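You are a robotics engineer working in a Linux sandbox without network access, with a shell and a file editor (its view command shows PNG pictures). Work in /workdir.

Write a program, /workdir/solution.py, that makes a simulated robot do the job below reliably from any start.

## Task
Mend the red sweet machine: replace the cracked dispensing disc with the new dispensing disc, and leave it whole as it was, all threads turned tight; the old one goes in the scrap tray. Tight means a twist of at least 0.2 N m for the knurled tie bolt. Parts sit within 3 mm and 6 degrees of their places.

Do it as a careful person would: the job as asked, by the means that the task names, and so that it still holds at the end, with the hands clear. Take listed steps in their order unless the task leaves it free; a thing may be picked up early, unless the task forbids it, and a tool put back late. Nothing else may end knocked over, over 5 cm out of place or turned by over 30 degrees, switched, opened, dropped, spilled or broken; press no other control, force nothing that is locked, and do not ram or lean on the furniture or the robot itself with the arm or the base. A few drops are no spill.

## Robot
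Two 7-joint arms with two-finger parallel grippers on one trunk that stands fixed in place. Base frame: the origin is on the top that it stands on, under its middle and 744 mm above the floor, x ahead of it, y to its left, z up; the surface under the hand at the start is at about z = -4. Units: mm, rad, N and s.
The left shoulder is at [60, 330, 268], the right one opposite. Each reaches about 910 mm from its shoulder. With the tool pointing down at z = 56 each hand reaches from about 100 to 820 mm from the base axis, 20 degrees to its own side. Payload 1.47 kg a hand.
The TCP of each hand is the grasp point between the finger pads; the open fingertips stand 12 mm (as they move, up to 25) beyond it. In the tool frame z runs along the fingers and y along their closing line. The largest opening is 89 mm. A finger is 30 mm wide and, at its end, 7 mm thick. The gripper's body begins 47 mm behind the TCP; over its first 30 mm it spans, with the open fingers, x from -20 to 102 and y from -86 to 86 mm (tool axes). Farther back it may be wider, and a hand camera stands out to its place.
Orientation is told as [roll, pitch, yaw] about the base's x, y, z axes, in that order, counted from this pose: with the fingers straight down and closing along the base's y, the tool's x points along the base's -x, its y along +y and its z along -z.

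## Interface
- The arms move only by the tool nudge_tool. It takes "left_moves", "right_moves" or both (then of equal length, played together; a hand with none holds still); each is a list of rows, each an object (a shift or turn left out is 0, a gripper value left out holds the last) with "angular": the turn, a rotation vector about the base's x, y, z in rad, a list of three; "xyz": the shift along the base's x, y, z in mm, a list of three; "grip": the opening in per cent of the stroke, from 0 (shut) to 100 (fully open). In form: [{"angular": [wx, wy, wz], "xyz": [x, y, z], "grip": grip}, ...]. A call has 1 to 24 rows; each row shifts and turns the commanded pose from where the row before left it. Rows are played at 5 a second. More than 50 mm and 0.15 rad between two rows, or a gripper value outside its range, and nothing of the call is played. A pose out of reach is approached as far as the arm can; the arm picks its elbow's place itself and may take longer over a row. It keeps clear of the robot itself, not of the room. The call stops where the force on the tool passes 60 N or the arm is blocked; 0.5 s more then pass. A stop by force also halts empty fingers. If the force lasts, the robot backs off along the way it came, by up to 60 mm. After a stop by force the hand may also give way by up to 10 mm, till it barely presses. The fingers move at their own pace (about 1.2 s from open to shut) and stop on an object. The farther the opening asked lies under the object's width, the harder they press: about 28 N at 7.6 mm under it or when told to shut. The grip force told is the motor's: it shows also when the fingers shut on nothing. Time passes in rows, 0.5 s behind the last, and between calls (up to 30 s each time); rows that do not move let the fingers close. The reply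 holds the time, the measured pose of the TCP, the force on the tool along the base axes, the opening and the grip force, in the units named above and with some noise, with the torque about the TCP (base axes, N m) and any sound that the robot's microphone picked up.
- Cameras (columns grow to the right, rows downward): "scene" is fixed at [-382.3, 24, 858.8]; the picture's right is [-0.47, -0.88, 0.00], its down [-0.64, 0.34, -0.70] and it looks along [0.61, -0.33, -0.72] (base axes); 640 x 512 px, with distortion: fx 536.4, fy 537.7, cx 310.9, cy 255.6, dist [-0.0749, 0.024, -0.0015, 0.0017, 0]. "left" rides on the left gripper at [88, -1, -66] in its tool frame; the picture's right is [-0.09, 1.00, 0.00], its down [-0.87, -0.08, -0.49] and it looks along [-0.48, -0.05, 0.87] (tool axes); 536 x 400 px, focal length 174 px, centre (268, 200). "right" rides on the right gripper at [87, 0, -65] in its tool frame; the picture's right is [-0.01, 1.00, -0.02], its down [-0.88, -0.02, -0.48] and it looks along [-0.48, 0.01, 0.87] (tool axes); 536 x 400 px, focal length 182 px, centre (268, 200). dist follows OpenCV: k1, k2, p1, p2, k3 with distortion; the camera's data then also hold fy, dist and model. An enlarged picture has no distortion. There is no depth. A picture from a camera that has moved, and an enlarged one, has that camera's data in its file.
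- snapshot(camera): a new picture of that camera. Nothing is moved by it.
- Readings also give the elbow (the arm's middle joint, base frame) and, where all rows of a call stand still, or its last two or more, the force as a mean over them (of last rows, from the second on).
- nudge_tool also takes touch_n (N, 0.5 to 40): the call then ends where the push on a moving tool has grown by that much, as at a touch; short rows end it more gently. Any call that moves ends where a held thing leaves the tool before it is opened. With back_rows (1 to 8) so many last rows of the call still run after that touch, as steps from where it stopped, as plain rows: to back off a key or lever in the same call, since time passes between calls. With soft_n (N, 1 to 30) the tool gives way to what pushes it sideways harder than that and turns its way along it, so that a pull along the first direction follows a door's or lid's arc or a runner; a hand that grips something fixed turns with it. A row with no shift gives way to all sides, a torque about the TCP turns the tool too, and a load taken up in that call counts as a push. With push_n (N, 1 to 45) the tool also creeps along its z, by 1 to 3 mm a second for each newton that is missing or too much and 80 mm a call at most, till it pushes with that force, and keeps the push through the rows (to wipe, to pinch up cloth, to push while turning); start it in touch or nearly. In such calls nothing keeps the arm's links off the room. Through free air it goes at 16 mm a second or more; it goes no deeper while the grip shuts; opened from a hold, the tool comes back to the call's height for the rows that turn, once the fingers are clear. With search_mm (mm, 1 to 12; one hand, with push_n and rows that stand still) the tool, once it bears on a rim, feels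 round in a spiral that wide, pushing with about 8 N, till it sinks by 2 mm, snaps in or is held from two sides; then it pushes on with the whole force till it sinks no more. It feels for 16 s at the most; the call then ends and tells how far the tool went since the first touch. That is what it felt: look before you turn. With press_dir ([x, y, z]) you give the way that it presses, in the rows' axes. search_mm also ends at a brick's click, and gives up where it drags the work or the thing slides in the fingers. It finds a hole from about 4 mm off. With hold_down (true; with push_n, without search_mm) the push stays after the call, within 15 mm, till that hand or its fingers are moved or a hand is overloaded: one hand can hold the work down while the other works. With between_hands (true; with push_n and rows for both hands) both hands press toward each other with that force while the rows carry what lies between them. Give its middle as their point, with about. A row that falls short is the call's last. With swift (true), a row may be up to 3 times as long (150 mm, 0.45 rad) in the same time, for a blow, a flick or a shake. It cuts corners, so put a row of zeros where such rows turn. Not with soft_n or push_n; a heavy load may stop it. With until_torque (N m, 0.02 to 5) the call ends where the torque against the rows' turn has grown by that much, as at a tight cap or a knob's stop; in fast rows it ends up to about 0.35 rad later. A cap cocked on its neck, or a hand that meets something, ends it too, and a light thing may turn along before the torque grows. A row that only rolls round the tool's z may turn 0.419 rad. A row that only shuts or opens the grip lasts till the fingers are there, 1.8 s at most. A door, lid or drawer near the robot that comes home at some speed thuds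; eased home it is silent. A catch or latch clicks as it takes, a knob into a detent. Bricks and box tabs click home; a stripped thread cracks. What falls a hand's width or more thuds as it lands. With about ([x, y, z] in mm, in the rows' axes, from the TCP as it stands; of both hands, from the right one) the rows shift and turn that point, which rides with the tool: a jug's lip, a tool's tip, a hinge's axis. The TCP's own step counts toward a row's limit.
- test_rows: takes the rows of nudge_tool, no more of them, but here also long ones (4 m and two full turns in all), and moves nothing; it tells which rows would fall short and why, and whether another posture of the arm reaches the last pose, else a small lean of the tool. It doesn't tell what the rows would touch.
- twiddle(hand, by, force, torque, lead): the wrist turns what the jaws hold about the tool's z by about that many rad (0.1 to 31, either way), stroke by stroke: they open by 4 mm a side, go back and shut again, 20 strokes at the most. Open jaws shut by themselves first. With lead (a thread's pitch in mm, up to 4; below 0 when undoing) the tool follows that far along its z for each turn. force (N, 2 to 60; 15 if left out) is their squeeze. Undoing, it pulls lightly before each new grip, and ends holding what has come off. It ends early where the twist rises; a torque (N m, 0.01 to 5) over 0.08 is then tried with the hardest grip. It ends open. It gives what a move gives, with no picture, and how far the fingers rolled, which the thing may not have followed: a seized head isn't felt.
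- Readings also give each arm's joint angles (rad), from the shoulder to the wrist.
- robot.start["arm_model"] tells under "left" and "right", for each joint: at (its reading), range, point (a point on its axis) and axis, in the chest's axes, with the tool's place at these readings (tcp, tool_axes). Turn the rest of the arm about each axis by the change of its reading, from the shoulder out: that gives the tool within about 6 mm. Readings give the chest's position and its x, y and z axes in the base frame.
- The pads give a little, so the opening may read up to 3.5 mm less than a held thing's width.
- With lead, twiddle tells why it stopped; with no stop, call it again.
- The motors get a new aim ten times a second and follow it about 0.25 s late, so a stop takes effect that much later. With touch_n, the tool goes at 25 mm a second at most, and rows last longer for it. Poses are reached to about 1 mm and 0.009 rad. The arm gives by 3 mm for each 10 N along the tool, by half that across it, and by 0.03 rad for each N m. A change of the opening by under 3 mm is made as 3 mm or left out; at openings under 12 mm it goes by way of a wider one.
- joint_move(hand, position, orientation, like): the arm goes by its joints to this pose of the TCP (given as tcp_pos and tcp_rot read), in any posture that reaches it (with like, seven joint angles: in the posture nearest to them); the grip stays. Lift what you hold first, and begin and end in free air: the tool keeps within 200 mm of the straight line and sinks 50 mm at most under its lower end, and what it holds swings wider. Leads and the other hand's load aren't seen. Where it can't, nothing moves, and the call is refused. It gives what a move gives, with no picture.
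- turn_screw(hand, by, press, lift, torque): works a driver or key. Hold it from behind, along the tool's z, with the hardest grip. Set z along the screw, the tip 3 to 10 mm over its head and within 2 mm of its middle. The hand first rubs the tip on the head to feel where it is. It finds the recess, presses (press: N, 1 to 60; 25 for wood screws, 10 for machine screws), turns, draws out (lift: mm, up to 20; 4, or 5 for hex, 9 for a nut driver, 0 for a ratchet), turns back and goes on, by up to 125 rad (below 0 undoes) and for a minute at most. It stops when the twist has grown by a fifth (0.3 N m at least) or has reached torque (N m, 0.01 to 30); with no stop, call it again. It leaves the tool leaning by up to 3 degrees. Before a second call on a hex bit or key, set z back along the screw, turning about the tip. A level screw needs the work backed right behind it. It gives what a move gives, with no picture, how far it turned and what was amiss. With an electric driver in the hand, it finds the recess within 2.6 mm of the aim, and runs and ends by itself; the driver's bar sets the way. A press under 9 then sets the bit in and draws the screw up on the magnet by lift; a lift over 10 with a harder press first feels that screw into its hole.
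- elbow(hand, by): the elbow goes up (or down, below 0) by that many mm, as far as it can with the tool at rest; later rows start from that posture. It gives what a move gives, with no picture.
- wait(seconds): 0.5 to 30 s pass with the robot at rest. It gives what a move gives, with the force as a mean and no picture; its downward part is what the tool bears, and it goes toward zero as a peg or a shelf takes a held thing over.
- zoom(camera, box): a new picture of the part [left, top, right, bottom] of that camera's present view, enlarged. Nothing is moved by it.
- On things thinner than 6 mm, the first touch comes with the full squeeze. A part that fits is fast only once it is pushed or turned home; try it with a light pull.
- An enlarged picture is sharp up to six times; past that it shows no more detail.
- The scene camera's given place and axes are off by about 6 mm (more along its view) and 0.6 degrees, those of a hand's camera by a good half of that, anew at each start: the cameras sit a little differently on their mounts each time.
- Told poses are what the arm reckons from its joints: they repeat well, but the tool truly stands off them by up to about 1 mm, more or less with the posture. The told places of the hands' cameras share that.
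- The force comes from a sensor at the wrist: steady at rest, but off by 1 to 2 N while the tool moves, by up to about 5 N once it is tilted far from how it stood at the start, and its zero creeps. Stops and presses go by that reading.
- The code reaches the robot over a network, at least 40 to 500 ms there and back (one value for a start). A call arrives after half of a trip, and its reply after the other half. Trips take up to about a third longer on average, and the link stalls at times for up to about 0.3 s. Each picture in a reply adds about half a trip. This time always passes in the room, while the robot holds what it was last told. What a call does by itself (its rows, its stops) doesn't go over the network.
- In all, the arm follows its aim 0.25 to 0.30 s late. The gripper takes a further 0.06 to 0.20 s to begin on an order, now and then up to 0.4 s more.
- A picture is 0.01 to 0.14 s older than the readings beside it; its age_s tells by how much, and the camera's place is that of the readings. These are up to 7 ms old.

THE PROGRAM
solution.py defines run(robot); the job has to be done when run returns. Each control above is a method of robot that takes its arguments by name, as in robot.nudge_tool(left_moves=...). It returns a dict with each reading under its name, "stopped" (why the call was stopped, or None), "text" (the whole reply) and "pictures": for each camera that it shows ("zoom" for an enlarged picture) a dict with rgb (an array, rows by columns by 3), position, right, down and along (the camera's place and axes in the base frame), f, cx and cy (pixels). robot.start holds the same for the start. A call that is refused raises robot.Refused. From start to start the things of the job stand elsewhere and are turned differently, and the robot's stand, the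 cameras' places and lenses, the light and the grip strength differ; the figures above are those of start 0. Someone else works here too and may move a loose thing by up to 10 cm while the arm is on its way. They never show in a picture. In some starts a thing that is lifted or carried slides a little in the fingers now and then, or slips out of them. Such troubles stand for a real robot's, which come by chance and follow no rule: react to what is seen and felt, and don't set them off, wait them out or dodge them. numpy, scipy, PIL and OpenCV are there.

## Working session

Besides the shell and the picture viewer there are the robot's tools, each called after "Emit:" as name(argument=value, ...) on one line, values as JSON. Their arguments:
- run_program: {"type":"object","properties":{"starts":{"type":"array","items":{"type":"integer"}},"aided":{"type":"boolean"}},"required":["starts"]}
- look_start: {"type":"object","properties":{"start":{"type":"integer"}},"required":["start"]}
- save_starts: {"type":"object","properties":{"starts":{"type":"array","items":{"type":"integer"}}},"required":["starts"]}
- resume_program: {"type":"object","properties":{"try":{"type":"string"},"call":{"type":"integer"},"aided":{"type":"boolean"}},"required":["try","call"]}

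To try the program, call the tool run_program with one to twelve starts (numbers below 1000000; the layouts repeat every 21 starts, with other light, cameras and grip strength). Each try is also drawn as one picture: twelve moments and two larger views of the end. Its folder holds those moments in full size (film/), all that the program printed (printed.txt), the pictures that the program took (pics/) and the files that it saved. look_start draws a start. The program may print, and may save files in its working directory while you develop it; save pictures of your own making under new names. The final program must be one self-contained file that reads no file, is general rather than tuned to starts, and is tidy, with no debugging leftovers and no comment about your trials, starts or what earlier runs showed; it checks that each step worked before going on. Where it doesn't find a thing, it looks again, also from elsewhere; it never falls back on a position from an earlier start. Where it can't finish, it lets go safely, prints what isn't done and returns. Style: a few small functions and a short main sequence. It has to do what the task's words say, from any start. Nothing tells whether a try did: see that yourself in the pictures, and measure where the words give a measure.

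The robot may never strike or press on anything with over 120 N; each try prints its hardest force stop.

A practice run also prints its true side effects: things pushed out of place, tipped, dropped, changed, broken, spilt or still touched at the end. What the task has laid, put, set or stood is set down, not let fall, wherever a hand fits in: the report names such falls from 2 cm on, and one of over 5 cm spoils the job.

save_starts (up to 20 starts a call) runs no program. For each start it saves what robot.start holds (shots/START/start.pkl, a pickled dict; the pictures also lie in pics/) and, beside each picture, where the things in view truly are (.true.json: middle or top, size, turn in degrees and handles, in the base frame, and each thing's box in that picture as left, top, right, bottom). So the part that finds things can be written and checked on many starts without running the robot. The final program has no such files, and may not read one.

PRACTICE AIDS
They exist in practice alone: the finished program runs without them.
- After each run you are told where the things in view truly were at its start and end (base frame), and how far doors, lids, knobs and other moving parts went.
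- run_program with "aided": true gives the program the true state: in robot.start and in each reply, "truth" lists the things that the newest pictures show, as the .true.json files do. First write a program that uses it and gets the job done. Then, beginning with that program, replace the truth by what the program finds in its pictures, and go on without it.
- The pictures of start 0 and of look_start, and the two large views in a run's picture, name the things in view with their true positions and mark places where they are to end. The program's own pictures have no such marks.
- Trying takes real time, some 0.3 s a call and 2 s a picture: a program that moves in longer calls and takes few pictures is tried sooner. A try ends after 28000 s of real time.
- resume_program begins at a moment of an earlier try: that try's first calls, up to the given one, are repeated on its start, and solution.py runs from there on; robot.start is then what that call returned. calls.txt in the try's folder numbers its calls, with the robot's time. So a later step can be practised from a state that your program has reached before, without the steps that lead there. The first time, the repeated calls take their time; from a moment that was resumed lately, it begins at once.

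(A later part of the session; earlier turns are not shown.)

View /tmp/m0.png

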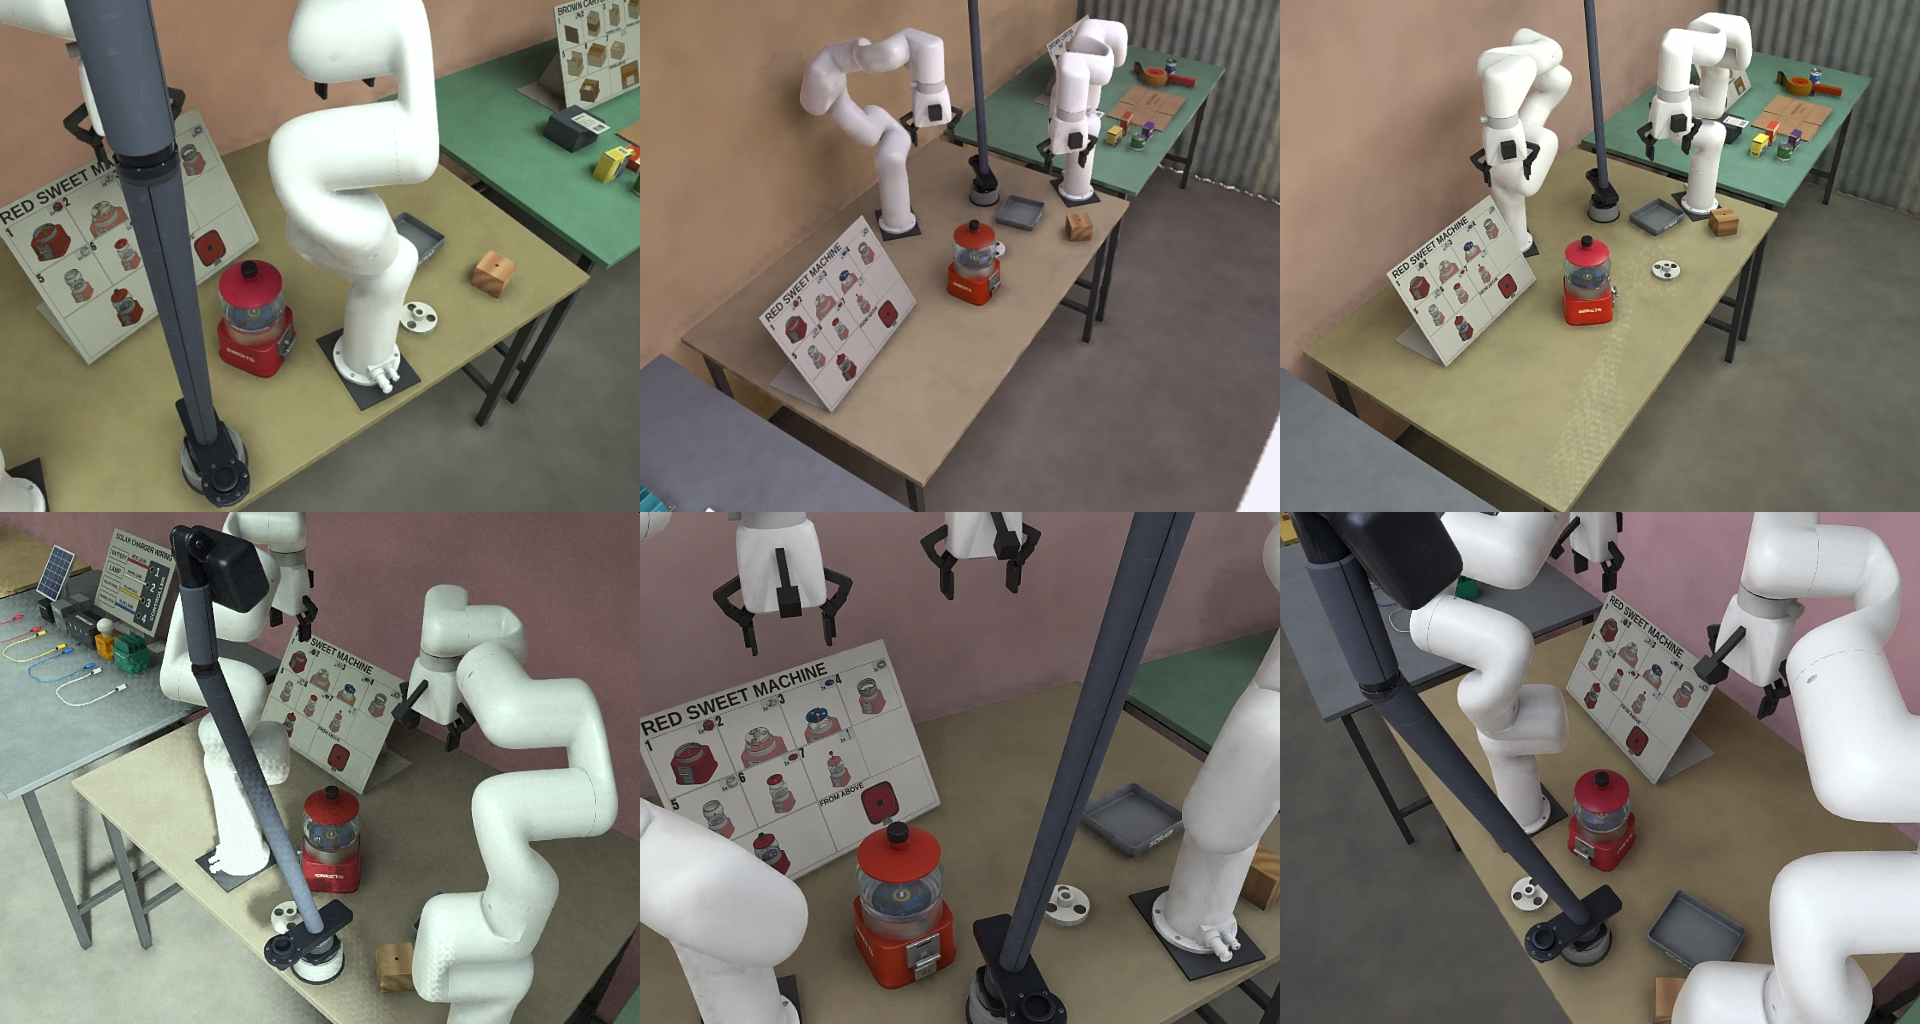

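View /tmp/m6.png

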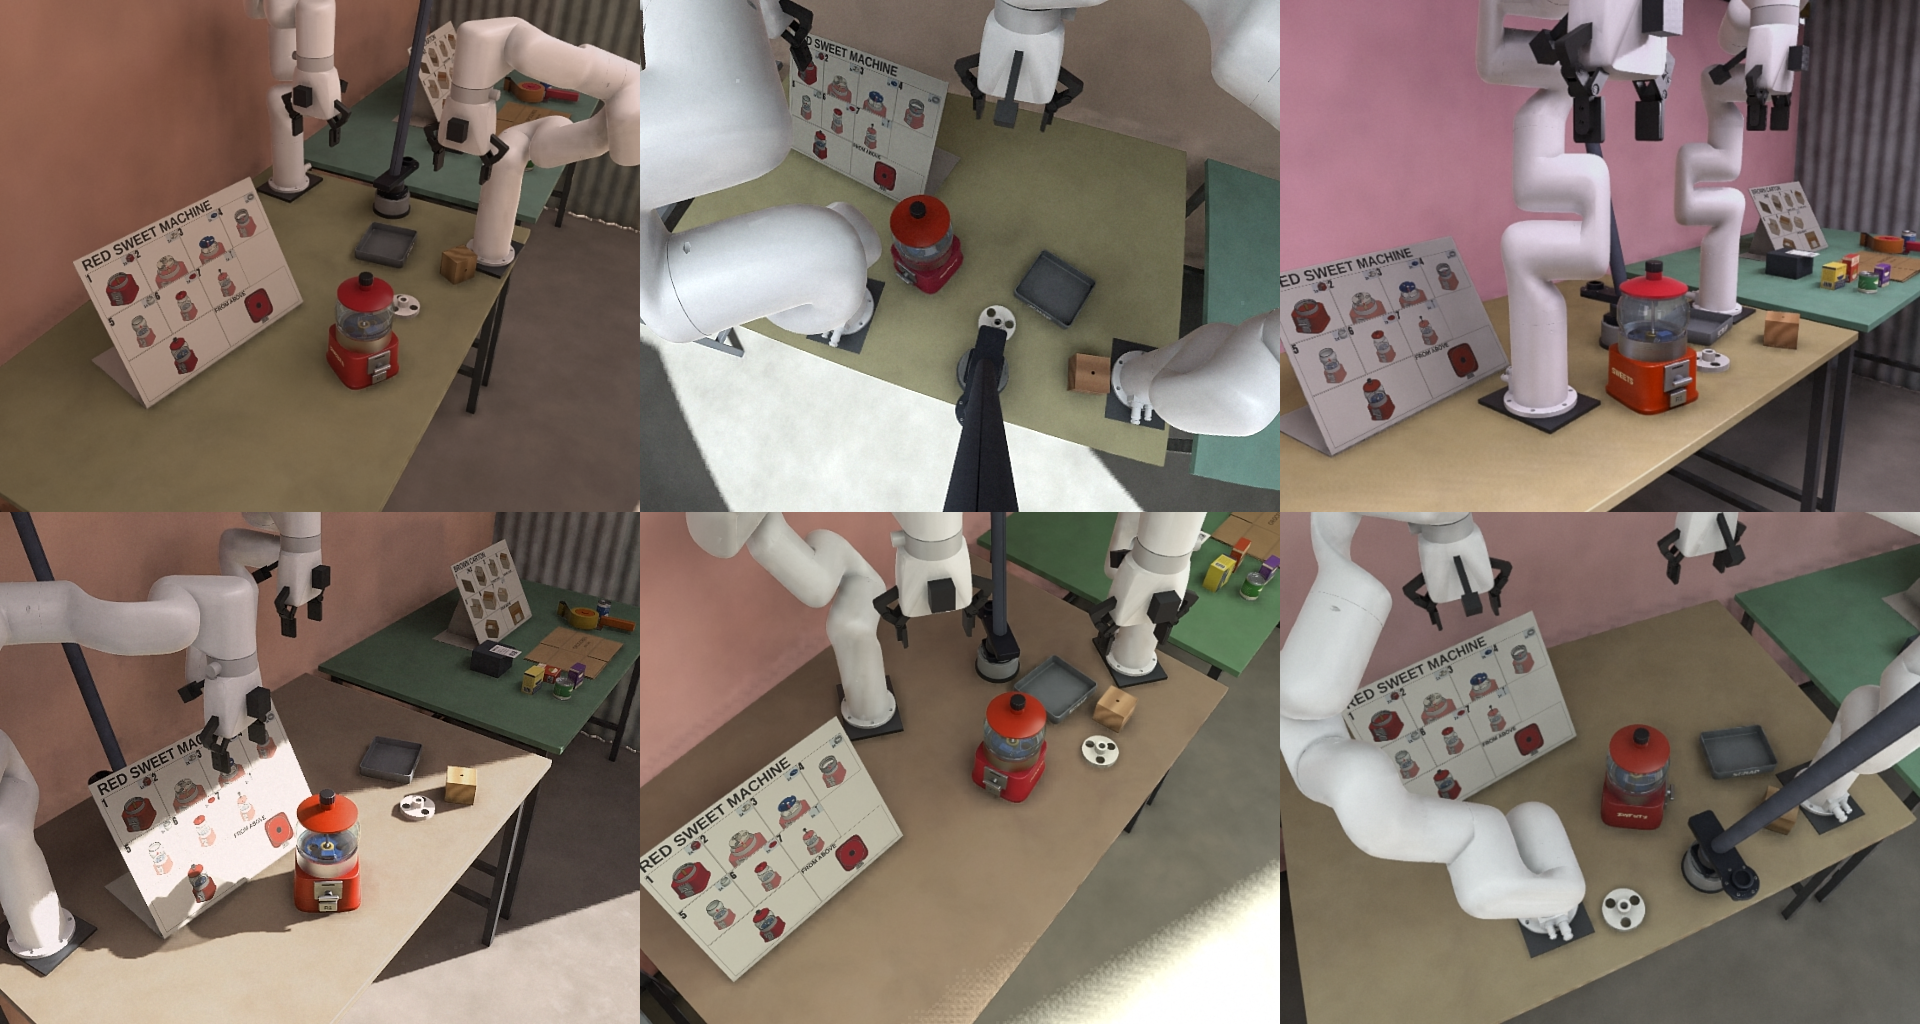

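View /tmp/m12.png

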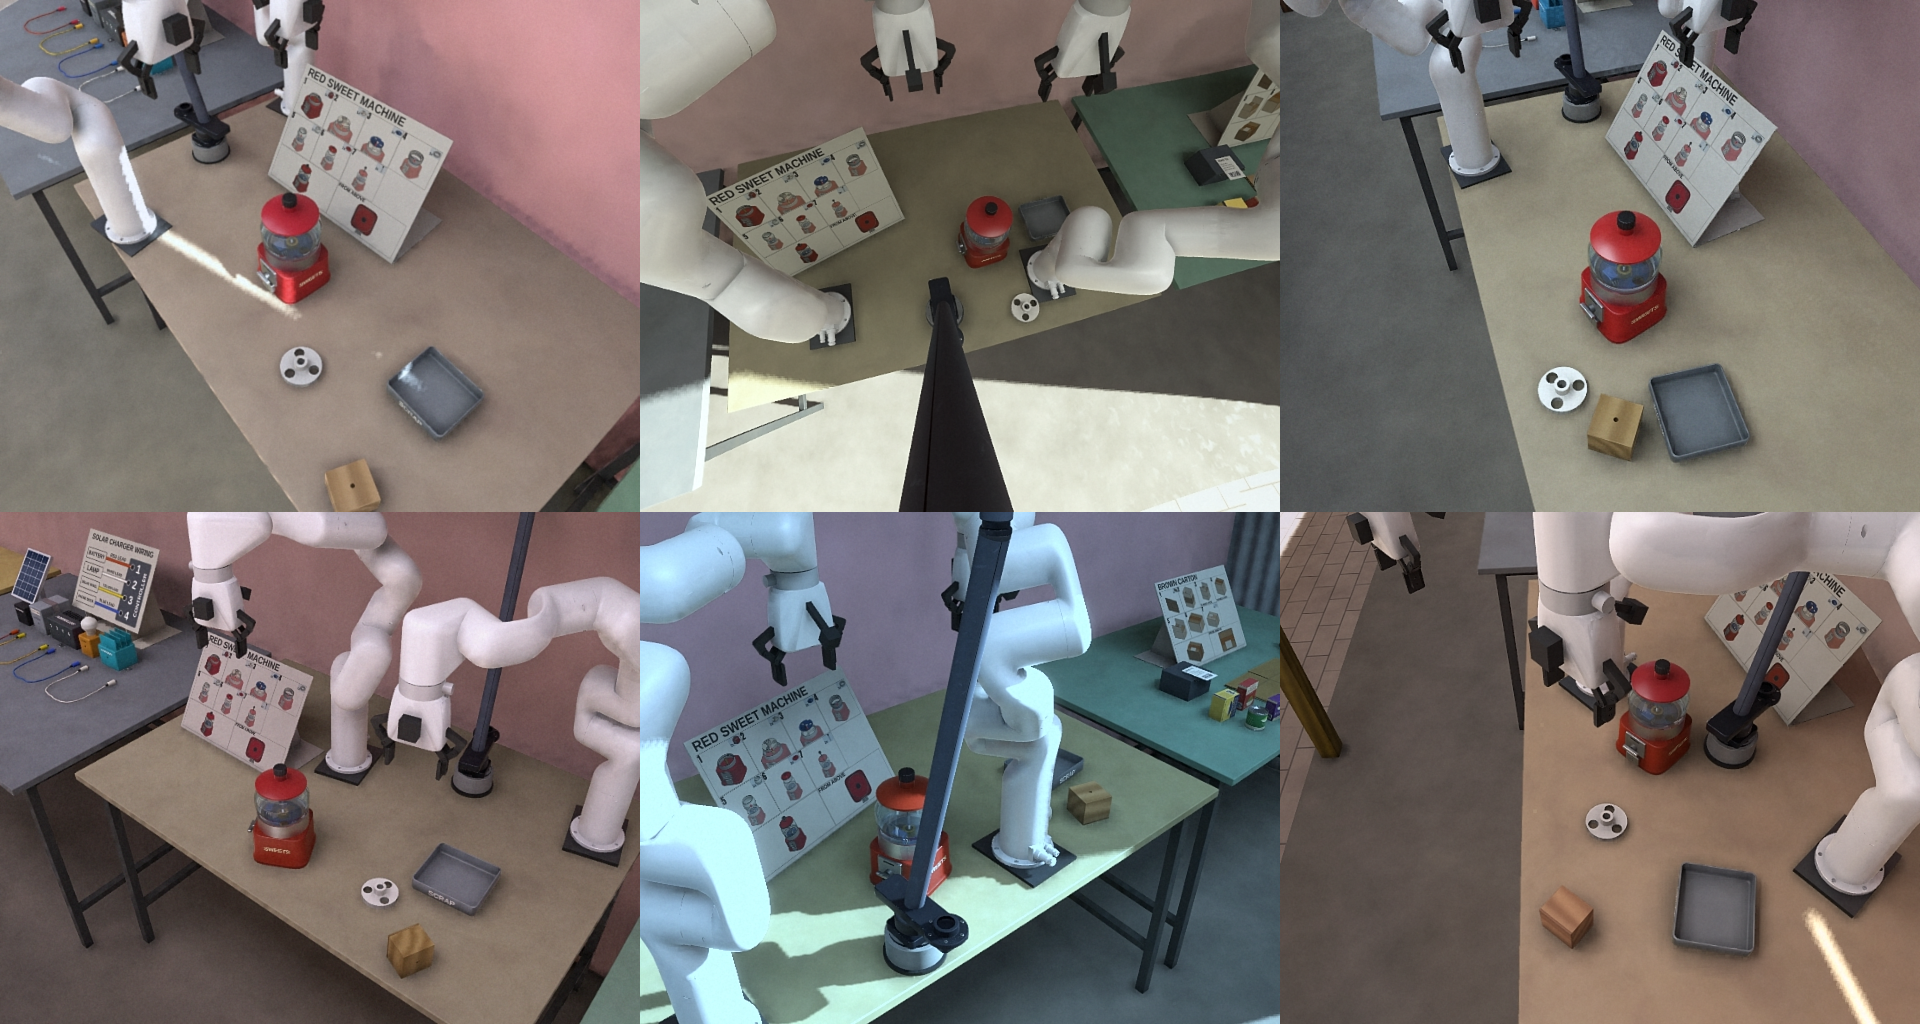

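Emit:
save_starts(starts=[20,21,22,23,24,25,26,27,28,29,30,31,32,33,34,35,36,37,38,39])

```text
shots/20: start.pkl, pics/000_scene.true.json, pics/000_right.true.json, pics/000_left.true.json
shots/21: start.pkl, pics/000_scene.true.json, pics/000_right.true.json, pics/000_left.true.json
shots/22: start.pkl, pics/000_scene.true.json, pics/000_right.true.json, pics/000_left.true.json
shots/23: start.pkl, pics/000_scene.true.json, pics/000_right.true.json, pics/000_left.true.json
shots/24: start.pkl, pics/000_scene.true.json, pics/000_right.true.json, pics/000_left.true.json
shots/25: start.pkl, pics/000_scene.true.json, pics/000_right.true.json, pics/000_left.true.json
shots/26: start.pkl, pics/000_scene.true.json, pics/000_right.true.json, pics/000_left.true.json
shots/27: start.pkl, pics/000_scene.true.json, pics/000_right.true.json, pics/000_left.true.json
shots/28: start.pkl, pics/000_scene.true.json, pics/000_right.true.json, pics/000_left.true.json
shots/29: start.pkl, pics/000_scene.true.json, pics/000_right.true.json, pics/000_left.true.json
shots/30: start.pkl, pics/000_scene.true.json, pics/000_right.true.json, pics/000_left.true.json
shots/31: start.pkl, pics/000_scene.true.json, pics/000_right.true.json, pics/000_left.true.json
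shots/32: start.pkl, pics/000_scene.true.json, pics/000_right.true.json, pics/000_left.true.json
shots/33: start.pkl, pics/000_scene.true.json, pics/000_right.true.json, pics/000_left.true.json
shots/34: start.pkl, pics/000_scene.true.json, pics/000_right.true.json, pics/000_left.true.json
shots/35: start.pkl, pics/000_scene.true.json, pics/000_right.true.json, pics/000_left.true.json
shots/36: start.pkl, pics/000_scene.true.json, pics/000_right.true.json, pics/000_left.true.json
shots/37: start.pkl, pics/000_scene.true.json, pics/000_right.true.json, pics/000_left.true.json
shots/38: start.pkl, pics/000_scene.true.json, pics/000_right.true.json, pics/000_left.true.json
shots/39: start.pkl, pics/000_scene.true.json, pics/000_right.true.json, pics/000_left.true.json
```

```bash
cd /workdir && python3 -c "
import json,pickle
for s in list(range(0,3))+list(range(20,40)):
    T={}
    for c in ['scene','left','right']:
        for t in json.load(open(f'shots/{s}/pics/000_{c}.true.json'))['things']:
            T.setdefault(t['name'],dict(t,cams=''))['cams']+=c[0]
    d=pickle.load(open(f'shots/{s}/start.pkl','rb'))
    print('---',s,d['left_tcp_pos'],d['right_tcp_pos'],d['pictures']['scene']['position'])
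    for n,t in T.items():
      if n in('sweet machine body','new dispensing disc','gum scrap','leaflet','bolt stand'):
        print('  ',n,t.get('centre',t.get('top')),t['size'],t['yaw'],t.get('tilt'))
" | head -70
cat > solution.py <<'EOF'
import numpy as np
def run(robot):
    print([k for k in dir(robot) if not k.startswith('_')])
    tr = robot.start['truth']
    print(tr)
    things = tr if isinstance(tr,list) else tr
    for box in ([0,200,280,480],[0,300,120,420],[80,230,200,350],[150,210,270,330],[50,330,170,450],[330,170,430,300],[420,200,500,280]):
        r = robot.zoom(camera='scene', box=box)
    print(r.keys(), r['text'])
    print({k:(v if k!='rgb' else v.shape) for k,v in r['pictures']['zoom'].items()})
EOF
```

```text
--- 0 [316.7, -49.2, 406.3] [359.9, -435.6, 393.1] [-382.3   24.   858.8]
   sweet machine body [177.0, -164.0, 50.0] [126.0, 142.0, 108.0] -53.0 0
   new dispensing disc [90.0, -470.0, 9.0] [75.0, 75.0, 27.0] 84.0 0
   gum scrap [273.0, -561.0, 0.0] [143.0, 119.0] -74.0 None
   leaflet [461.0, -29.0, 139.0] [454.0, 208.0, 287.0] -70.0 0
--- 1 [455.7, 81.7, 402.0] [303.1, -247.9, 453.7] [1811.6 -588.4 1356.1]
   sweet machine body [440.0, -162.0, 54.0] [139.0, 156.0, 118.0] 131.0 0
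   new dispensing disc [291.0, -65.0, 9.0] [82.0, 82.0, 30.0] -139.0 0
   gum scrap [139.0, 87.0, -2.0] [140.0, 128.0] 140.0 None
   bolt stand [289.0, 239.0, 25.0] [71.0, 71.0, 61.0] 170.0 0
--- 2 [391.1, 25.5, 442.4] [319.2, -375.4, 407.2] [1676.5 -625.8 1254.2]
   sweet machine body [420.0, -193.0, 55.0] [137.0, 155.0, 117.0] 167.0 0
   new dispensing disc [349.0, 72.0, 11.0] [82.0, 82.0, 29.0] -166.0 0
   gum scrap [95.0, 154.0, 1.0] [140.0, 117.0] 113.0 None
   leaflet [313.0, -521.0, 124.0] [404.0, 185.0, 255.0] 129.0 0
--- 20 [384.8, 72.8, 385.4] [319.3, -226.3, 421.2] [1256.4  436.3 1158.1]
   sweet machine body [421.0, -130.0, 45.0] [129.0, 145.0, 110.0] 108.0 0
   new dispensing disc [401.0, 27.0, 4.0] [77.0, 77.0, 28.0] -138.0 0
   gum scrap [262.0, 149.0, -6.0] [144.0, 122.0] 88.0 None
   bolt stand [518.0, 227.0, 24.0] [66.0, 66.0, 57.0] 142.0 90
--- 21 [313.6, -63.5, 426.8] [394.5, -478.8, 424.5] [ 199.9 -999.   789. ]
   sweet machine body [177.0, -164.0, 50.0] [126.0, 142.0, 108.0] -53.0 0
   new dispensing disc [90.0, -470.0, 9.0] [75.0, 75.0, 27.0] 84.0 0
   gum scrap [273.0, -561.0, 0.0] [143.0, 119.0] -74.0 None
   leaflet [461.0, -29.0, 139.0] [454.0, 208.0, 287.0] -70.0 0
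--- 22 [319.0, 30.7, 383.8] [289.8, -263.5, 422.2] [1112.2 -269.7 1049.6]
   sweet machine body [440.0, -162.0, 54.0] [139.0, 156.0, 118.0] 131.0 0
   new dispensing disc [291.0, -65.0, 9.0] [82.0, 82.0, 30.0] -139.0 0
   gum scrap [139.0, 87.0, -2.0] [140.0, 128.0] 140.0 None
   bolt stand [289.0, 239.0, 25.0] [71.0, 71.0, 61.0] 170.0 0
--- 23 [390.9, -10.5, 406.0] [419.3, -491.3, 399.3] [1212.6 -201.5 1277. ]
   sweet machine body [420.0, -193.0, 55.0] [137.0, 155.0, 117.0] 167.0 0
   new dispensing disc [349.0, 72.0, 11.0] [82.0, 82.0, 29.0] -166.0 0
   gum scrap [95.0, 154.0, 1.0] [140.0, 117.0] 113.0 None
   leaflet [313.0, -521.0, 124.0] [404.0, 185.0, 255.0] 129.0 0
--- 24 [322.4, 401.5, 400.1] [320.2, 6.0, 440.9] [-103.    14.   777.2]
   sweet machine body [179.0, 169.0, 53.0] [134.0, 151.0, 114.0] -137.0 0
   new dispensing disc [27.0, 115.0, 10.0] [80.0, 80.0, 29.0] 85.0 0
   gum scrap [256.0, -139.0, 0.0] [140.0, 119.0] -76.0 None
   leaflet [515.0, 525.0, 133.0] [434.0, 199.0, 274.0] -89.0 0
--- 25 [303.9, 245.7, 457.5] [384.1, -74.7, 440.6] [-253.3  274.8  941.3]
   sweet machine body [142.0, 101.0, 50.0] [128.0, 144.0, 109.0] -77.0 0
   new dispensing disc [152.0, -156.0, 9.0] [76.0, 76.0, 27.0] -51.0 0
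   gum scrap [302.0, -361.0, -1.0] [145.0, 127.0] -72.0 None
   leaflet [463.0, 207.0, 139.0] [455.0, 209.0, 287.0] -67.0 0
--- 26 [320.5, 333.9, 422.5] [320.3, 3.5, 443.7] [-345.7 -253.6  930.7]
   sweet machine body [155.0, 160.0, 49.0] [126.0, 142.0, 108.0] -71.0 0
   new dispensing disc [-36.0, 143.0, 9.0] [75.0, 75.0, 27.0] -111.0 0
   gum scrap [176.0, -129.0, -1.0] [151.0, 118.0] -72.0 None
   leaflet [468.0, 421.0, 130.0] [428.0, 196.0, 270.0] -93.0 0
--- 27 [445.7, 423.2, 374.4] [391.5, -2.1, 402.2] [1039.7  608.1  897.3]
   sweet machine body [588.0, 271.0, 45.0] [129.0, 145.0, 110.0] 152.0 0
   new dispensing disc [378.0, 247.0, 4.0] [77.0, 77.0, 27.0] -49.0 0
   gum scrap [186.0, 91.0, -6.0] [146.0, 124.0] -167.0 None
--- 28 [312.5, 408.3, 454.9] [391.7, 12.6, 413.8] [-98.9   8.8 779.5]
   sweet machine body [210.0, 186.0, 56.0] [134.0, 151.0, 114.0] -114.0 0
   new dispensing disc [108.0, -6.0, 14.0] [80.0, 80.0, 29.0] -109.0 0
   gum scrap [217.0, -116.0, 3.0] [139.0, 127.0] -112.0 None
   leaflet [498.0, 432.0, 142.0] [451.0, 207.0, 285.0] -105.0 0
--- 29 [385.0, -67.5, 353.9] [417.5, -477.5, 440.7] [  917.2 -1077.5   895.5]
   sweet machine body [193.0, -176.0, 51.0] [137.0, 154.0, 117.0] 72.0 0
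   new dispensing disc [205.0, 8.0, 7.0] [81.0, 81.0, 29.0] 57.0 0
   gum scrap [87.0, 161.0, -3.0] [146.0, 133.0] 96.0 None
--- 30 [301.2, 250.4, 408.8] [456.8, -75.6, 457.0] [ 906.6 -478.5  787.2]
   sweet machine body [472.0, 49.0, 52.0] [136.0, 153.0, 116.0] 31.0 0
   new dispensing disc [527.0, 387.0, 9.0] [81.0, 81.0, 29.0] 62.0 0
   gum scrap [391.0, 531.0, -2.0] [153.0, 128.0] 101.0 None
   leaflet [218.0, 23.0, 136.0] [450.0, 206.0, 284.0] 78.0 0
--- 31 [372.2, 121.8, 380.7] [327.7, -214.5, 411.0] [1087.4 -391.3  970.6]
   sweet machine body [311.0, -73.0, 48.0] [133.0, 150.0, 114.0] 44.0 0
```

Emit:
run_program(starts=[10], aided=true)

```text
start 10: the program ran to its end; ended at 1 s after 7 calls; force stops 0; side effects: none; picture: runs/003_start10/film.png
truly, at the start (base frame, mm): sweet machine body middle [311.0, -73.0, 48.0], turned 44.0 degrees; new dispensing disc middle [308.0, 145.0, 5.0], turned -172.0 degrees; brush plate middle [305.0, -67.0, 100.0], turned 44.0 degrees; globe collar middle [305.0, -67.0, 91.0], turned 44.0 degrees; sweet machine globe middle [305.0, -67.0, 140.0], turned 44.0 degrees; sweet machine lid middle [305.0, -67.0, 194.0], turned 44.0 degrees; knurled tie bolt middle [305.0, -67.0, 159.0], turned 44.0 degrees; cracked dispensing disc middle [305.0, -67.0, 88.0], turned 44.0 degrees; gum scrap top [116.0, 107.0, -5.0], turned 120.0 degrees
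truly, at the end (base frame, mm): sweet machine body middle [311.0, -73.0, 48.0], turned 44.0 degrees; new dispensing disc middle [308.0, 145.0, 5.0], turned -172.0 degrees; brush plate middle [305.0, -67.0, 100.0], turned 44.0 degrees; globe collar middle [305.0, -67.0, 91.0], turned 44.0 degrees; sweet machine globe middle [305.0, -67.0, 140.0], turned 44.0 degrees; sweet machine lid middle [305.0, -67.0, 194.0], turned 44.0 degrees; knurled tie bolt middle [305.0, -67.0, 159.0], turned 44.0 degrees; cracked dispensing disc middle [305.0, -67.0, 88.0], turned 44.0 degrees; gum scrap top [116.0, 107.0, -5.0], turned 120.0 degrees
['Refused', 'start']
[{'name': 'sweet machine body', 'centre': [311.0, -73.0, 48.0], 'size': [133.0, 150.0, 114.0], 'yaw': 44.0, 'tilt': 0, 'foot_top_z': [-9.0, 104.0]}, {'name': 'new dispensing disc', 'centre': [308.0, 145.0, 5.0], 'size': [79.0, 79.0, 28.0], 'yaw': -172.0, 'tilt': 0, 'foot_top_z': [-9.0, 19.0]}, {'name': 'brush plate', 'centre': [305.0, -67.0, 100.0], 'size': [90.0, 90.0, 25.0], 'yaw': 44.0, 'tilt': 0, 'foot_top_z': [87.0, 113.0]}, {'name': 'globe collar', 'centre': [305.0, -67.0, 91.0], 'size': [115.0, 115.0, 33.0], 'yaw': 44.0, 'tilt': 0, 'foot_top_z': [74.0, 107.0]}, {'name': 'sweet machine globe', 'centre': [305.0, -67.0, 140.0], 'size': [123.0, 120.0, 83.0], 'yaw': 44.0, 'tilt': 0, 'foot_top_z': [99.0, 182.0]}, {'name': 'sweet machine lid', 'centre': [305.0, -67.0, 194.0], 'size': [110.0, 110.0, 38.0], 'yaw': 44.0, 'tilt': 0, 'foot_top_z': [175.0, 213.0]}, {'name': 'knurled tie bolt', 'centre': [305.0, -67.0, 159.0], 'size': [29.0, 29.0, 139.0], 'yaw': 44.0, 'tilt': 0, 'foot_top_z': [90.0, 229.0]}, {'name': 'cracked dispensing disc', 'centre': [305.0, -67.0, 88.0], 'size': [79.0, 79.0, 28.0], 'yaw': 44.0, 'tilt': 0, 'foot_top_z':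 [74.0, 102.0]}, {'name': 'gum scrap', 'top': [116.0, 107.0, -5.0], 'size': [147.0, 133.0], 'yaw': 120.0}]
dict_keys(['stopped', 'text', '6.33 times; it has an f, cx and cy of its own', 'truth', 'pictures']) 6.33 times; it has an f, cx and cy of its own
{'position': array([ 979.1, -365.8, 1061.5]), 'right': array([0.2481, 0.9687, 0.    ]), 'down': array([ 0.7989, -0.2046, -0.5655]), 'along': array([-0.5479,  0.1403, -0.8247]), 'f': 3751.4, 'cx': -572.7, 'cy': 382.1, 'age_s': 0.07, 'rgb': (512, 640, 3)}
```

```bash
cd /workdir && ls -R runs/003_start10; cat runs/003_start10/calls.txt; cat > mont.py <<'EOF'
import sys
from PIL import Image, ImageDraw
def mont(files,out,cols=3,scale=1.0):
    ims=[Image.open(f).convert('RGB') for f in files]
    w=int(max(i.width for i in ims)*scale);h=int(max(i.height for i in ims)*scale)
    rows=(len(ims)+cols-1)//cols
    M=Image.new('RGB',(w*cols,h*rows))
    for k,i in enumerate(ims):
        i=i.resize((int(i.width*scale),int(i.height*scale)),Image.LANCZOS)
        ImageDraw.Draw(i).text((2,2),'/'.join(files[k].split('/')[-3:]),fill=(255,255,0))
        M.paste(i,(w*(k%cols),h*(k//cols)))
    M.save(out)
if __name__=='__main__':
    mont(sys.argv[4:],sys.argv[1],int(sys.argv[2]),float(sys.argv[3]))
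EOF
python3 mont.py /tmp/a.png 3 1 $(ls runs/003_start10/pics/*zoom*.png | tail -6)
```

```text
runs/003_start10:
calls.txt
film
film.png
pics
printed.txt
solution.py

runs/003_start10/film:
00_0s.png
01_0s.png
02_0s.png
03_0s.png
04_0s.png
05_0s.png
06_1s.png
07_1s.png
08_1s.png
09_1s.png
10_1s.png
11_1s.png

runs/003_start10/pics:
000_left.json
000_left.png
000_right.json
000_right.png
000_scene.json
000_scene.png
001_zoom.json
001_zoom.png
002_zoom.json
002_zoom.png
003_zoom.json
003_zoom.png
004_zoom.json
004_zoom.png
005_zoom.json
005_zoom.png
006_zoom.json
006_zoom.png
007_zoom.json
007_zoom.png
1 0.1 s zoom
2 0.2 s zoom
3 0.4 s zoom
4 0.5 s zoom
5 0.7 s zoom
6 0.9 s zoom
7 1.0 s zoom
```

View /tmp/a.png

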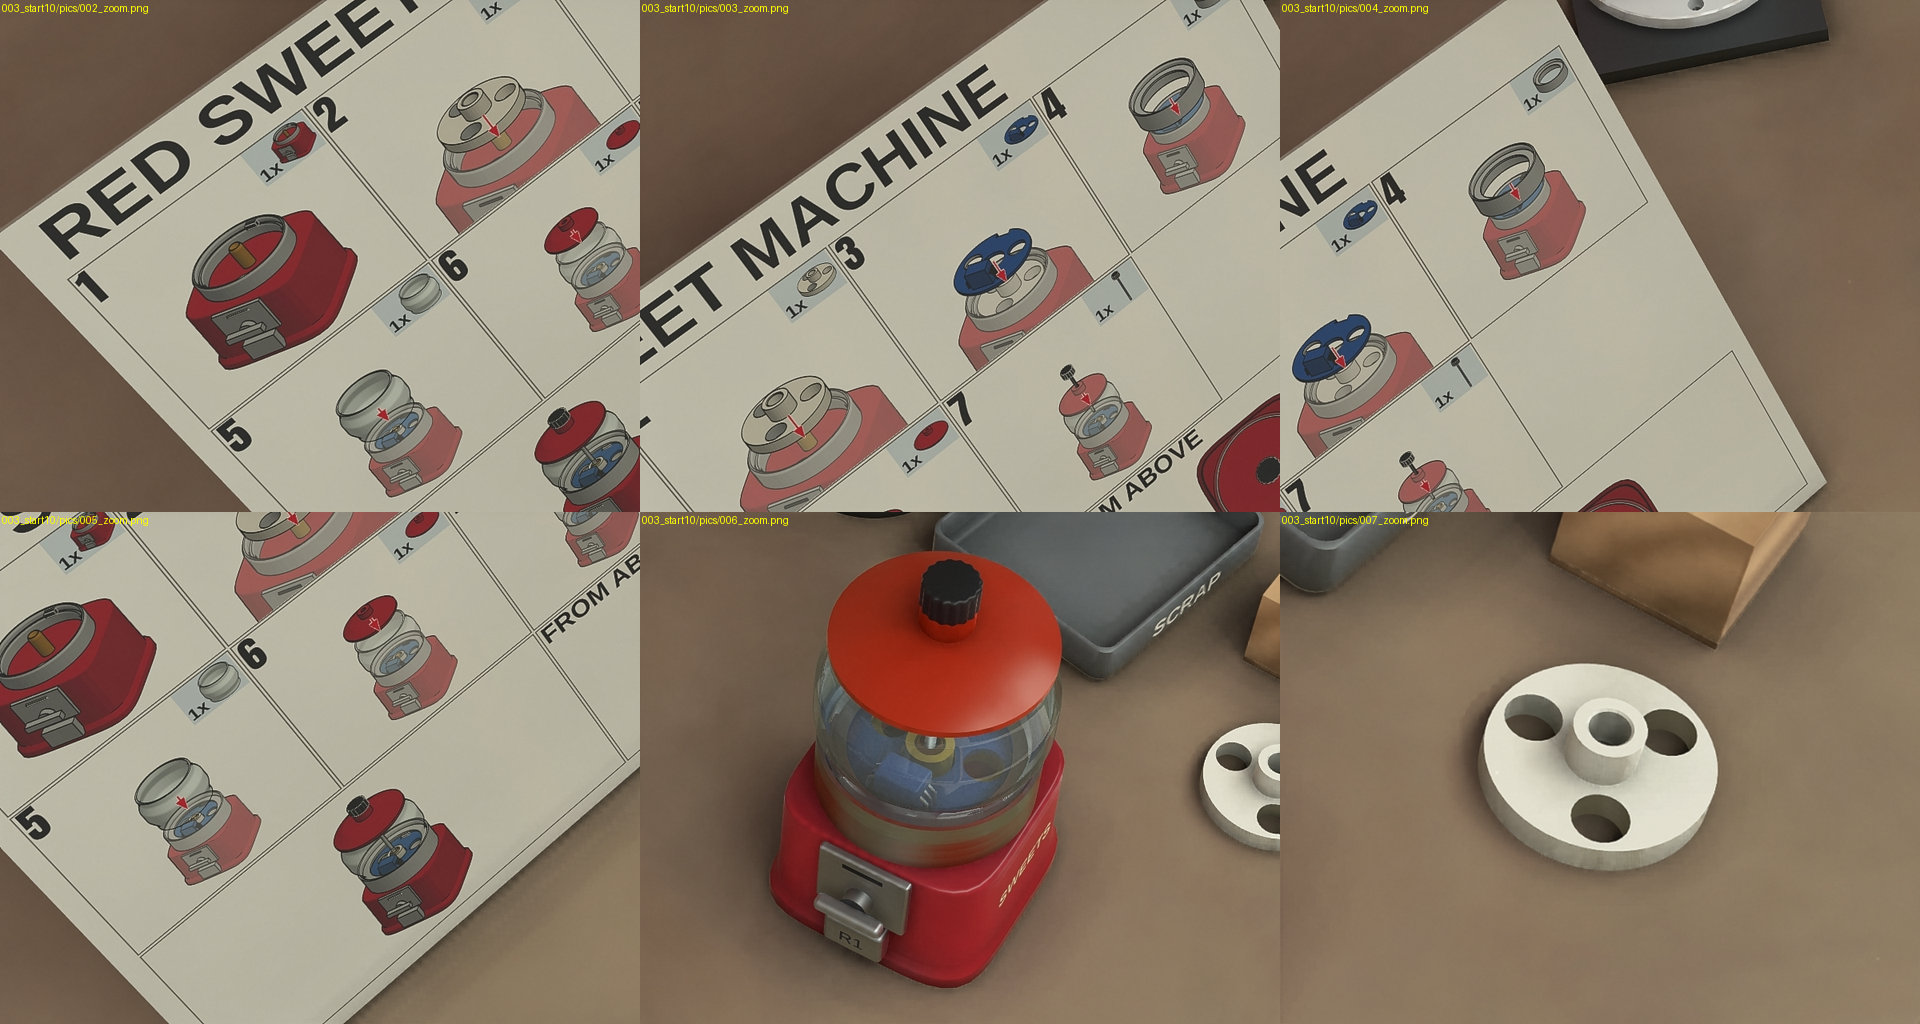

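```bash
cd /workdir && mkdir -p dev && cat > dev/base.py <<'EOF'
import numpy as np, time
from scipy.spatial.transform import Rotation as Rot
DOWN = np.diag([-1., 1., -1.])
def rz(a): return Rot.from_rotvec([0,0,a]).as_matrix()
def tool(yaw, tilt=0.):
    return rz(yaw) @ Rot.from_rotvec([0,-tilt,0]).as_matrix() @ DOWN
class Arm:
    def __init__(s, robot, side):
        s.r, s.side = robot, side
        s.last = robot.start
        if side+'_tcp_pos' not in s.last: s.last = robot.wait(seconds=0.5)
    def g(s,k): return np.array(s.last[s.side+'_'+k])
    @property
    def p(s): return s.g('tcp_pos')
    @property
    def R(s): return Rot.from_euler('xyz', s.g('tcp_rot')).as_matrix() @ DOWN
    def show(s, tag=''):
        extra={k:v for k,v in s.last.items() if not k.startswith(('left','right','chest')) and k not in('text','pictures','truth','t','stopped','arm_model')}
        print(tag, 't',s.last['t'], s.p, s.g('tcp_rot'), 'F', s.g('force'), 'T', s.g('wrist_torque'), 'w', s.g('grip_width'), s.g('finger_force'), s.g('joint angles'), s.last['stopped'], extra)
    def rows(s, rows, **kw):
        s.last = s.r.nudge_tool(**{s.side+'_moves': rows}, **kw)
        return s.last
    def go(s, p, R=None, step=45., grip=None, **kw):
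        d = np.asarray(p,float)-s.p
        w = np.zeros(3) if R is None else Rot.from_matrix(R @ s.R.T).as_rotvec()
        n = int(max(1, np.ceil(np.linalg.norm(d)/step), np.ceil(np.linalg.norm(w)/.14)))
        row = {'xyz': (d/n).tolist(), 'angular': (w/n).tolist()}
        if grip is not None: row['grip']=grip/89*100
        while n>0:
            s.rows([row]*min(n,24), **kw); n-=24
            if s.last['stopped']: break
        s.show('go')
    def grip(s, w):
        s.rows([{'grip': w/89*100}]); s.show('grip')
    def snap(s):
        return s.r.snapshot(camera=s.side)['pictures'][s.side]
    def zoom(s, P, rad, cam=None):
        c = s.snap() if cam is None else s.r.start['pictures']['scene']
        v = np.asarray(P,float)-c['position']; z=v@c['along']
        u=c['cx']+c['f']*(v@c['right'])/z; w=c['cy']+c['f']*(v@c['down'])/z
        h=c['f']*rad/z
        H,W=c['rgb'].shape[:2]
        box=[int(max(0,u-h*W/H)),int(max(0,w-h)),int(min(W,u+h*W/H)),int(min(H,w+h))]
        r=s.r.zoom(camera=cam or s.side, box=box)
        return r
def truth(r):
    return {t['name']:t for t in r.get('truth',[])}
EOF
cat dev/base.py > solution.py; cat >> solution.py <<'EOF'
def run(robot):
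    T=truth(robot.start)
    L,A=Arm(robot,'left'),Arm(robot,'right')
    t0=time.time()
    L.go([330,380,420]); print(time.time()-t0); print(L.last['text'], L.last['pictures'].keys(), type(L.last['pictures']))
    b=T['knurled tie bolt']; c=np.array(b['centre'][:2]); top=b['foot_top_z'][1]
    yaw=0.8
    A.go([*c,top+80],tool(yaw))
    A.zoom([*c,top-20],70)
    A.grip(0); A.zoom(A.p,40)
    A.go([*c,top+10],touch_n=3)
    A.go([*c,top+40])
    A.grip(45)
    A.go([*c,top+11])
    A.zoom([*c,top-10],35)
    A.zoom([*c,top-10],55,'scene')
    for i in range(2):
        A.last=robot.twiddle(hand='right',by=-15,lead=-1.5,force=25); A.show('tw'); print(A.last['text'][-300:], time.time()-t0)
        A.zoom([*c,top-10],35)
EOF
```

```text
(no output)
```

Emit:
run_program(starts=[10], aided=true)

```text
start 10: the program ran to its end; ended at 141 s after 20 calls; force stops 0; side effects: the hand isn't clear of gum lid; picture: runs/004_start10/film.png
truly, at the start (base frame, mm): sweet machine body middle [311.0, -73.0, 48.0], turned 44.0 degrees; new dispensing disc middle [308.0, 145.0, 5.0], turned -172.0 degrees; brush plate middle [305.0, -67.0, 100.0], turned 44.0 degrees; globe collar middle [305.0, -67.0, 91.0], turned 44.0 degrees; sweet machine globe middle [305.0, -67.0, 140.0], turned 44.0 degrees; sweet machine lid middle [305.0, -67.0, 194.0], turned 44.0 degrees; knurled tie bolt middle [305.0, -67.0, 159.0], turned 44.0 degrees; cracked dispensing disc middle [305.0, -67.0, 88.0], turned 44.0 degrees; gum scrap top [116.0, 107.0, -5.0], turned 120.0 degrees
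truly, at the end (base frame, mm): sweet machine body middle [311.0, -73.0, 48.0], turned 44.0 degrees; new dispensing disc middle [308.0, 145.0, 5.0], turned -172.0 degrees; brush plate middle [305.0, -67.0, 100.0], turned 44.0 degrees; globe collar middle [305.0, -67.0, 91.0], turned 44.0 degrees; sweet machine globe middle [305.0, -67.0, 140.0], turned 44.0 degrees; sweet machine lid middle [305.0, -66.0, 194.0], turned 44.0 degrees; knurled tie bolt middle [305.0, -67.0, 163.0], turned 74.0 degrees; cracked dispensing disc middle [305.0, -67.0, 88.0], turned 44.0 degrees; gum scrap top [116.0, 107.0, -5.0], turned 120.0 degrees; scrap tray middle [116.0, 107.0, 5.0], turned 120.0 degrees; bolt stand middle [219.0, 213.0, 20.0], turned 129.0 degrees
ut the tool's z of: [1.396, -6.283]
chest position: [0.1, -0.0, 268.0]
chest axes: [[1.0, 0.0, 0.0], [0.0, 1.0, 0.0], [0.0, 0.0, 1.0]] dict_keys([]) <class 'dict'>
go t 4.6 [304.5 -67.  308.8] [0.002 0.003 0.799] F [ 0.  -0.2 -0.1] T [0.03 0.02 0.  ] w 88.8 0.1 [ 1.468 -0.48  -0.518  2.197 -0.232  1.377 -2.894] None {}
grip t 6.9 [304.4 -67.3 309.1] [0.004 0.    0.796] F [ 0.1 -0.2 -0.2] T [0.03 0.01 0.01] w 0.0 20.9 [ 1.466 -0.483 -0.517  2.201 -0.234  1.374 -2.892] None {}
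go t 10.4 [305.4 -67.3 253.6] [0.004 0.    0.796] F [ 0.1 -0.5  1.1] T [-0.02  0.07 -0.01] w 0.0 20.6 [ 1.478 -0.471 -0.567  2.342 -0.26   1.216 -2.885] stopped in row 2 (right hand): the force on the tool changed by as much as was asked; the commanded pose now lies on the row's line, as far along as the tool got {'stopped in row 2 (right hand)': "the force on the tool changed by as much as was asked; the commanded pose now lies on the row's line, as far along as the tool got"}
go t 11.2 [305.  -67.  268.4] [0.004 0.    0.796] F [ 0.4 -0.1 -0.4] T [0.01 0.08 0.  ] w 0.0 20.5 [ 1.478 -0.478 -0.555  2.307 -0.255  1.258 -2.883] None {}
grip t 12.6 [304.7 -66.7 268.9] [0.004 0.    0.797] F [ 0.4  0.1 -0.3] T [0.   0.07 0.01] w 45.1 0.0 [ 1.478 -0.478 -0.555  2.306 -0.255  1.26  -2.883] None {}
go t 13.4 [305.  -67.3 239.6] [0.004 0.002 0.796] F [ 0.4  0.3 -0.1] T [-0.04  0.07  0.  ] w 45.1 0.1 [ 1.471 -0.459 -0.572  2.375 -0.26   1.173 -2.889] None {}
tw t 76.3 [304.3 -66.5 242.8] [-1.800e-02 -1.000e-03  1.332e+00] F [-0.1 -0.4 -0.5] T [ 0.06 -0.01  0.01] w 43.5 0.0 [ 2.047 -0.789 -0.962  2.339 -0.653  1.374 -3.068] None {'fingers rolled': -13.09, 'strokes': 5}
.01, 0.01]
right_grip_width: 43.5
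right_finger_force: 0.0
right_joint angles: [2.047, -0.789, -0.962, 2.339, -0.653, 1.374, -3.068]
right_elbow: [184.0, -476.0, 495.9]
chest position: [0.1, -0.0, 268.0]
chest axes: [[1.0, 0.0, 0.0], [0.0, 1.0, 0.0], [0.0, 0.0, 1.0]]
fingers rolled: -13.09
strokes: 5 149.95632982254028
tw t 140.7 [304.6 -66.3 245.7] [-0.012 -0.002  1.344] F [-0.3 -0.7 -0.1] T [ 0.12 -0.04  0.01] w 43.5 0.1 [ 2.079 -0.82  -0.972  2.327 -0.672  1.401 -3.06 ] None {'fingers rolled': -12.566, 'strokes': 5}
0.04, 0.01]
right_grip_width: 43.5
right_finger_force: 0.1
right_joint angles: [2.079, -0.82, -0.972, 2.327, -0.672, 1.401, -3.06]
right_elbow: [192.0, -478.0, 489.9]
chest position: [0.1, -0.0, 268.0]
chest axes: [[1.0, 0.0, 0.0], [0.0, 1.0, 0.0], [0.0, 0.0, 1.0]]
fingers rolled: -12.566
strokes: 5 281.63265085220337
```

```bash
cd /workdir; head -40 runs/004_start10/printed.txt | cut -c1-400 | head -30; ls runs/004_start10/pics; python3 mont.py /tmp/a.png 3 1 $(ls runs/004_start10/pics/*zoom*.png | tail -6)
```

```text
go t 2.8 [330.8 379.1 420.4] [ 0.002 -0.002  0.002] F [ 0.   0.2 -0.1] T [-0.03  0.    0.  ] w 88.8 0.1 [ 0.653 -0.745 -0.45   2.018 -0.311  1.805 -2.904] None {}
2.235168218612671
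t: 2.8
left_tcp_pos: [330.8, 379.1, 420.4]
left_tcp_rot: [0.002, -0.002, 0.002]
left_force: [0.0, 0.2, -0.1]
left_wrist_torque: [-0.03, 0.0, 0.0]
left_grip_width: 88.8
left_finger_force: 0.1
left_joint angles: [0.653, -0.745, -0.45, 2.018, -0.311, 1.805, -2.904]
left_elbow: [-56.0, 448.1, 515.9]
right_tcp_pos: [322.4, -222.0, 448.2]
right_tcp_rot: [0.0, 0.0, 0.002]
right_force: [0.0, -0.1, -0.2]
right_wrist_torque: [0.01, -0.01, 0.01]
right_grip_width: 88.8
right_finger_force: 0.1
right_joint angles: [1.173, -0.656, -0.433, 1.894, -0.269, 1.847, -2.396]
right_elbow: [25.9, -467.9, 529.1]
left joints allow a turn about the tool's z of: [1.396, -6.283]
chest position: [0.1, -0.0, 268.0]
chest axes: [[1.0, 0.0, 0.0], [0.0, 1.0, 0.0], [0.0, 0.0, 1.0]] dict_keys([]) <class 'dict'>
go t 4.6 [304.5 -67.  308.8] [0.002 0.003 0.799] F [ 0.  -0.2 -0.1] T [0.03 0.02 0.  ] w 88.8 0.1 [ 1.468 -0.48  -0.518  2.197 -0.232  1.377 -2.894] None {}
grip t 6.9 [304.4 -67.3 309.1] [0.004 0.    0.796] F [ 0.1 -0.2 -0.2] T [0.03 0.01 0.01] w 0.0 20.9 [ 1.466 -0.483 -0.517  2.201 -0.234  1.374 -2.892] None {}
go t 10.4 [305.4 -67.3 253.6] [0.004 0.    0.796] F [ 0.1 -0.5  1.1] T [-0.02  0.07 -0.01] w 0.0 20.6 [ 1.478 -0.471 -0.567  2.342 -0.26   1.216 -2.885] stopped in row 2 (right hand): the force on the tool changed by as much as was asked; the commanded pose now lies on the row's line, as far along as the tool got {'stopped in row 2 (right hand)': "the force on the tool changed by as much as was as
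go t 11.2 [305.  -67.  268.4] [0.004 0.    0.796] F [ 0.4 -0.1 -0.4] T [0.01 0.08 0.  ] w 0.0 20.5 [ 1.478 -0.478 -0.555  2.307 -0.255  1.258 -2.883] None {}
grip t 12.6 [304.7 -66.7 268.9] [0.004 0.    0.797] F [ 0.4  0.1 -0.3] T [0.   0.07 0.01] w 45.1 0.0 [ 1.478 -0.478 -0.555  2.306 -0.255  1.26  -2.883] None {}
go t 13.4 [305.  -67.3 239.6] [0.004 0.002 0.796] F [ 0.4  0.3 -0.1] T [-0.04  0.07  0.  ] w 45.1 0.1 [ 1.471 -0.459 -0.572  2.375 -0.26   1.173 -2.889] None {}
tw t 76.3 [304.3 -66.5 242.8] [-1.800e-02 -1.000e-03  1.332e+00] F [-0.1 -0.4 -0.5] T [ 0.06 -0.01  0.01] w 43.5 0.0 [ 2.047 -0.789 -0.962  2.339 -0.653  1.374 -3.068] None {'fingers rolled': -13.09, 'strokes': 5}
.01, 0.01]
000_left.json
000_left.png
000_right.json
000_right.png
000_scene.json
000_scene.png
003_right.json
003_right.png
004_zoom.json
004_zoom.png
007_right.json
007_right.png
008_zoom.json
008_zoom.png
014_right.json
014_right.png
015_zoom.json
015_zoom.png
016_zoom.json
016_zoom.png
019_right.json
019_right.png
020_zoom.json
020_zoom.png
023_right.json
023_right.png
024_zoom.json
024_zoom.png
```

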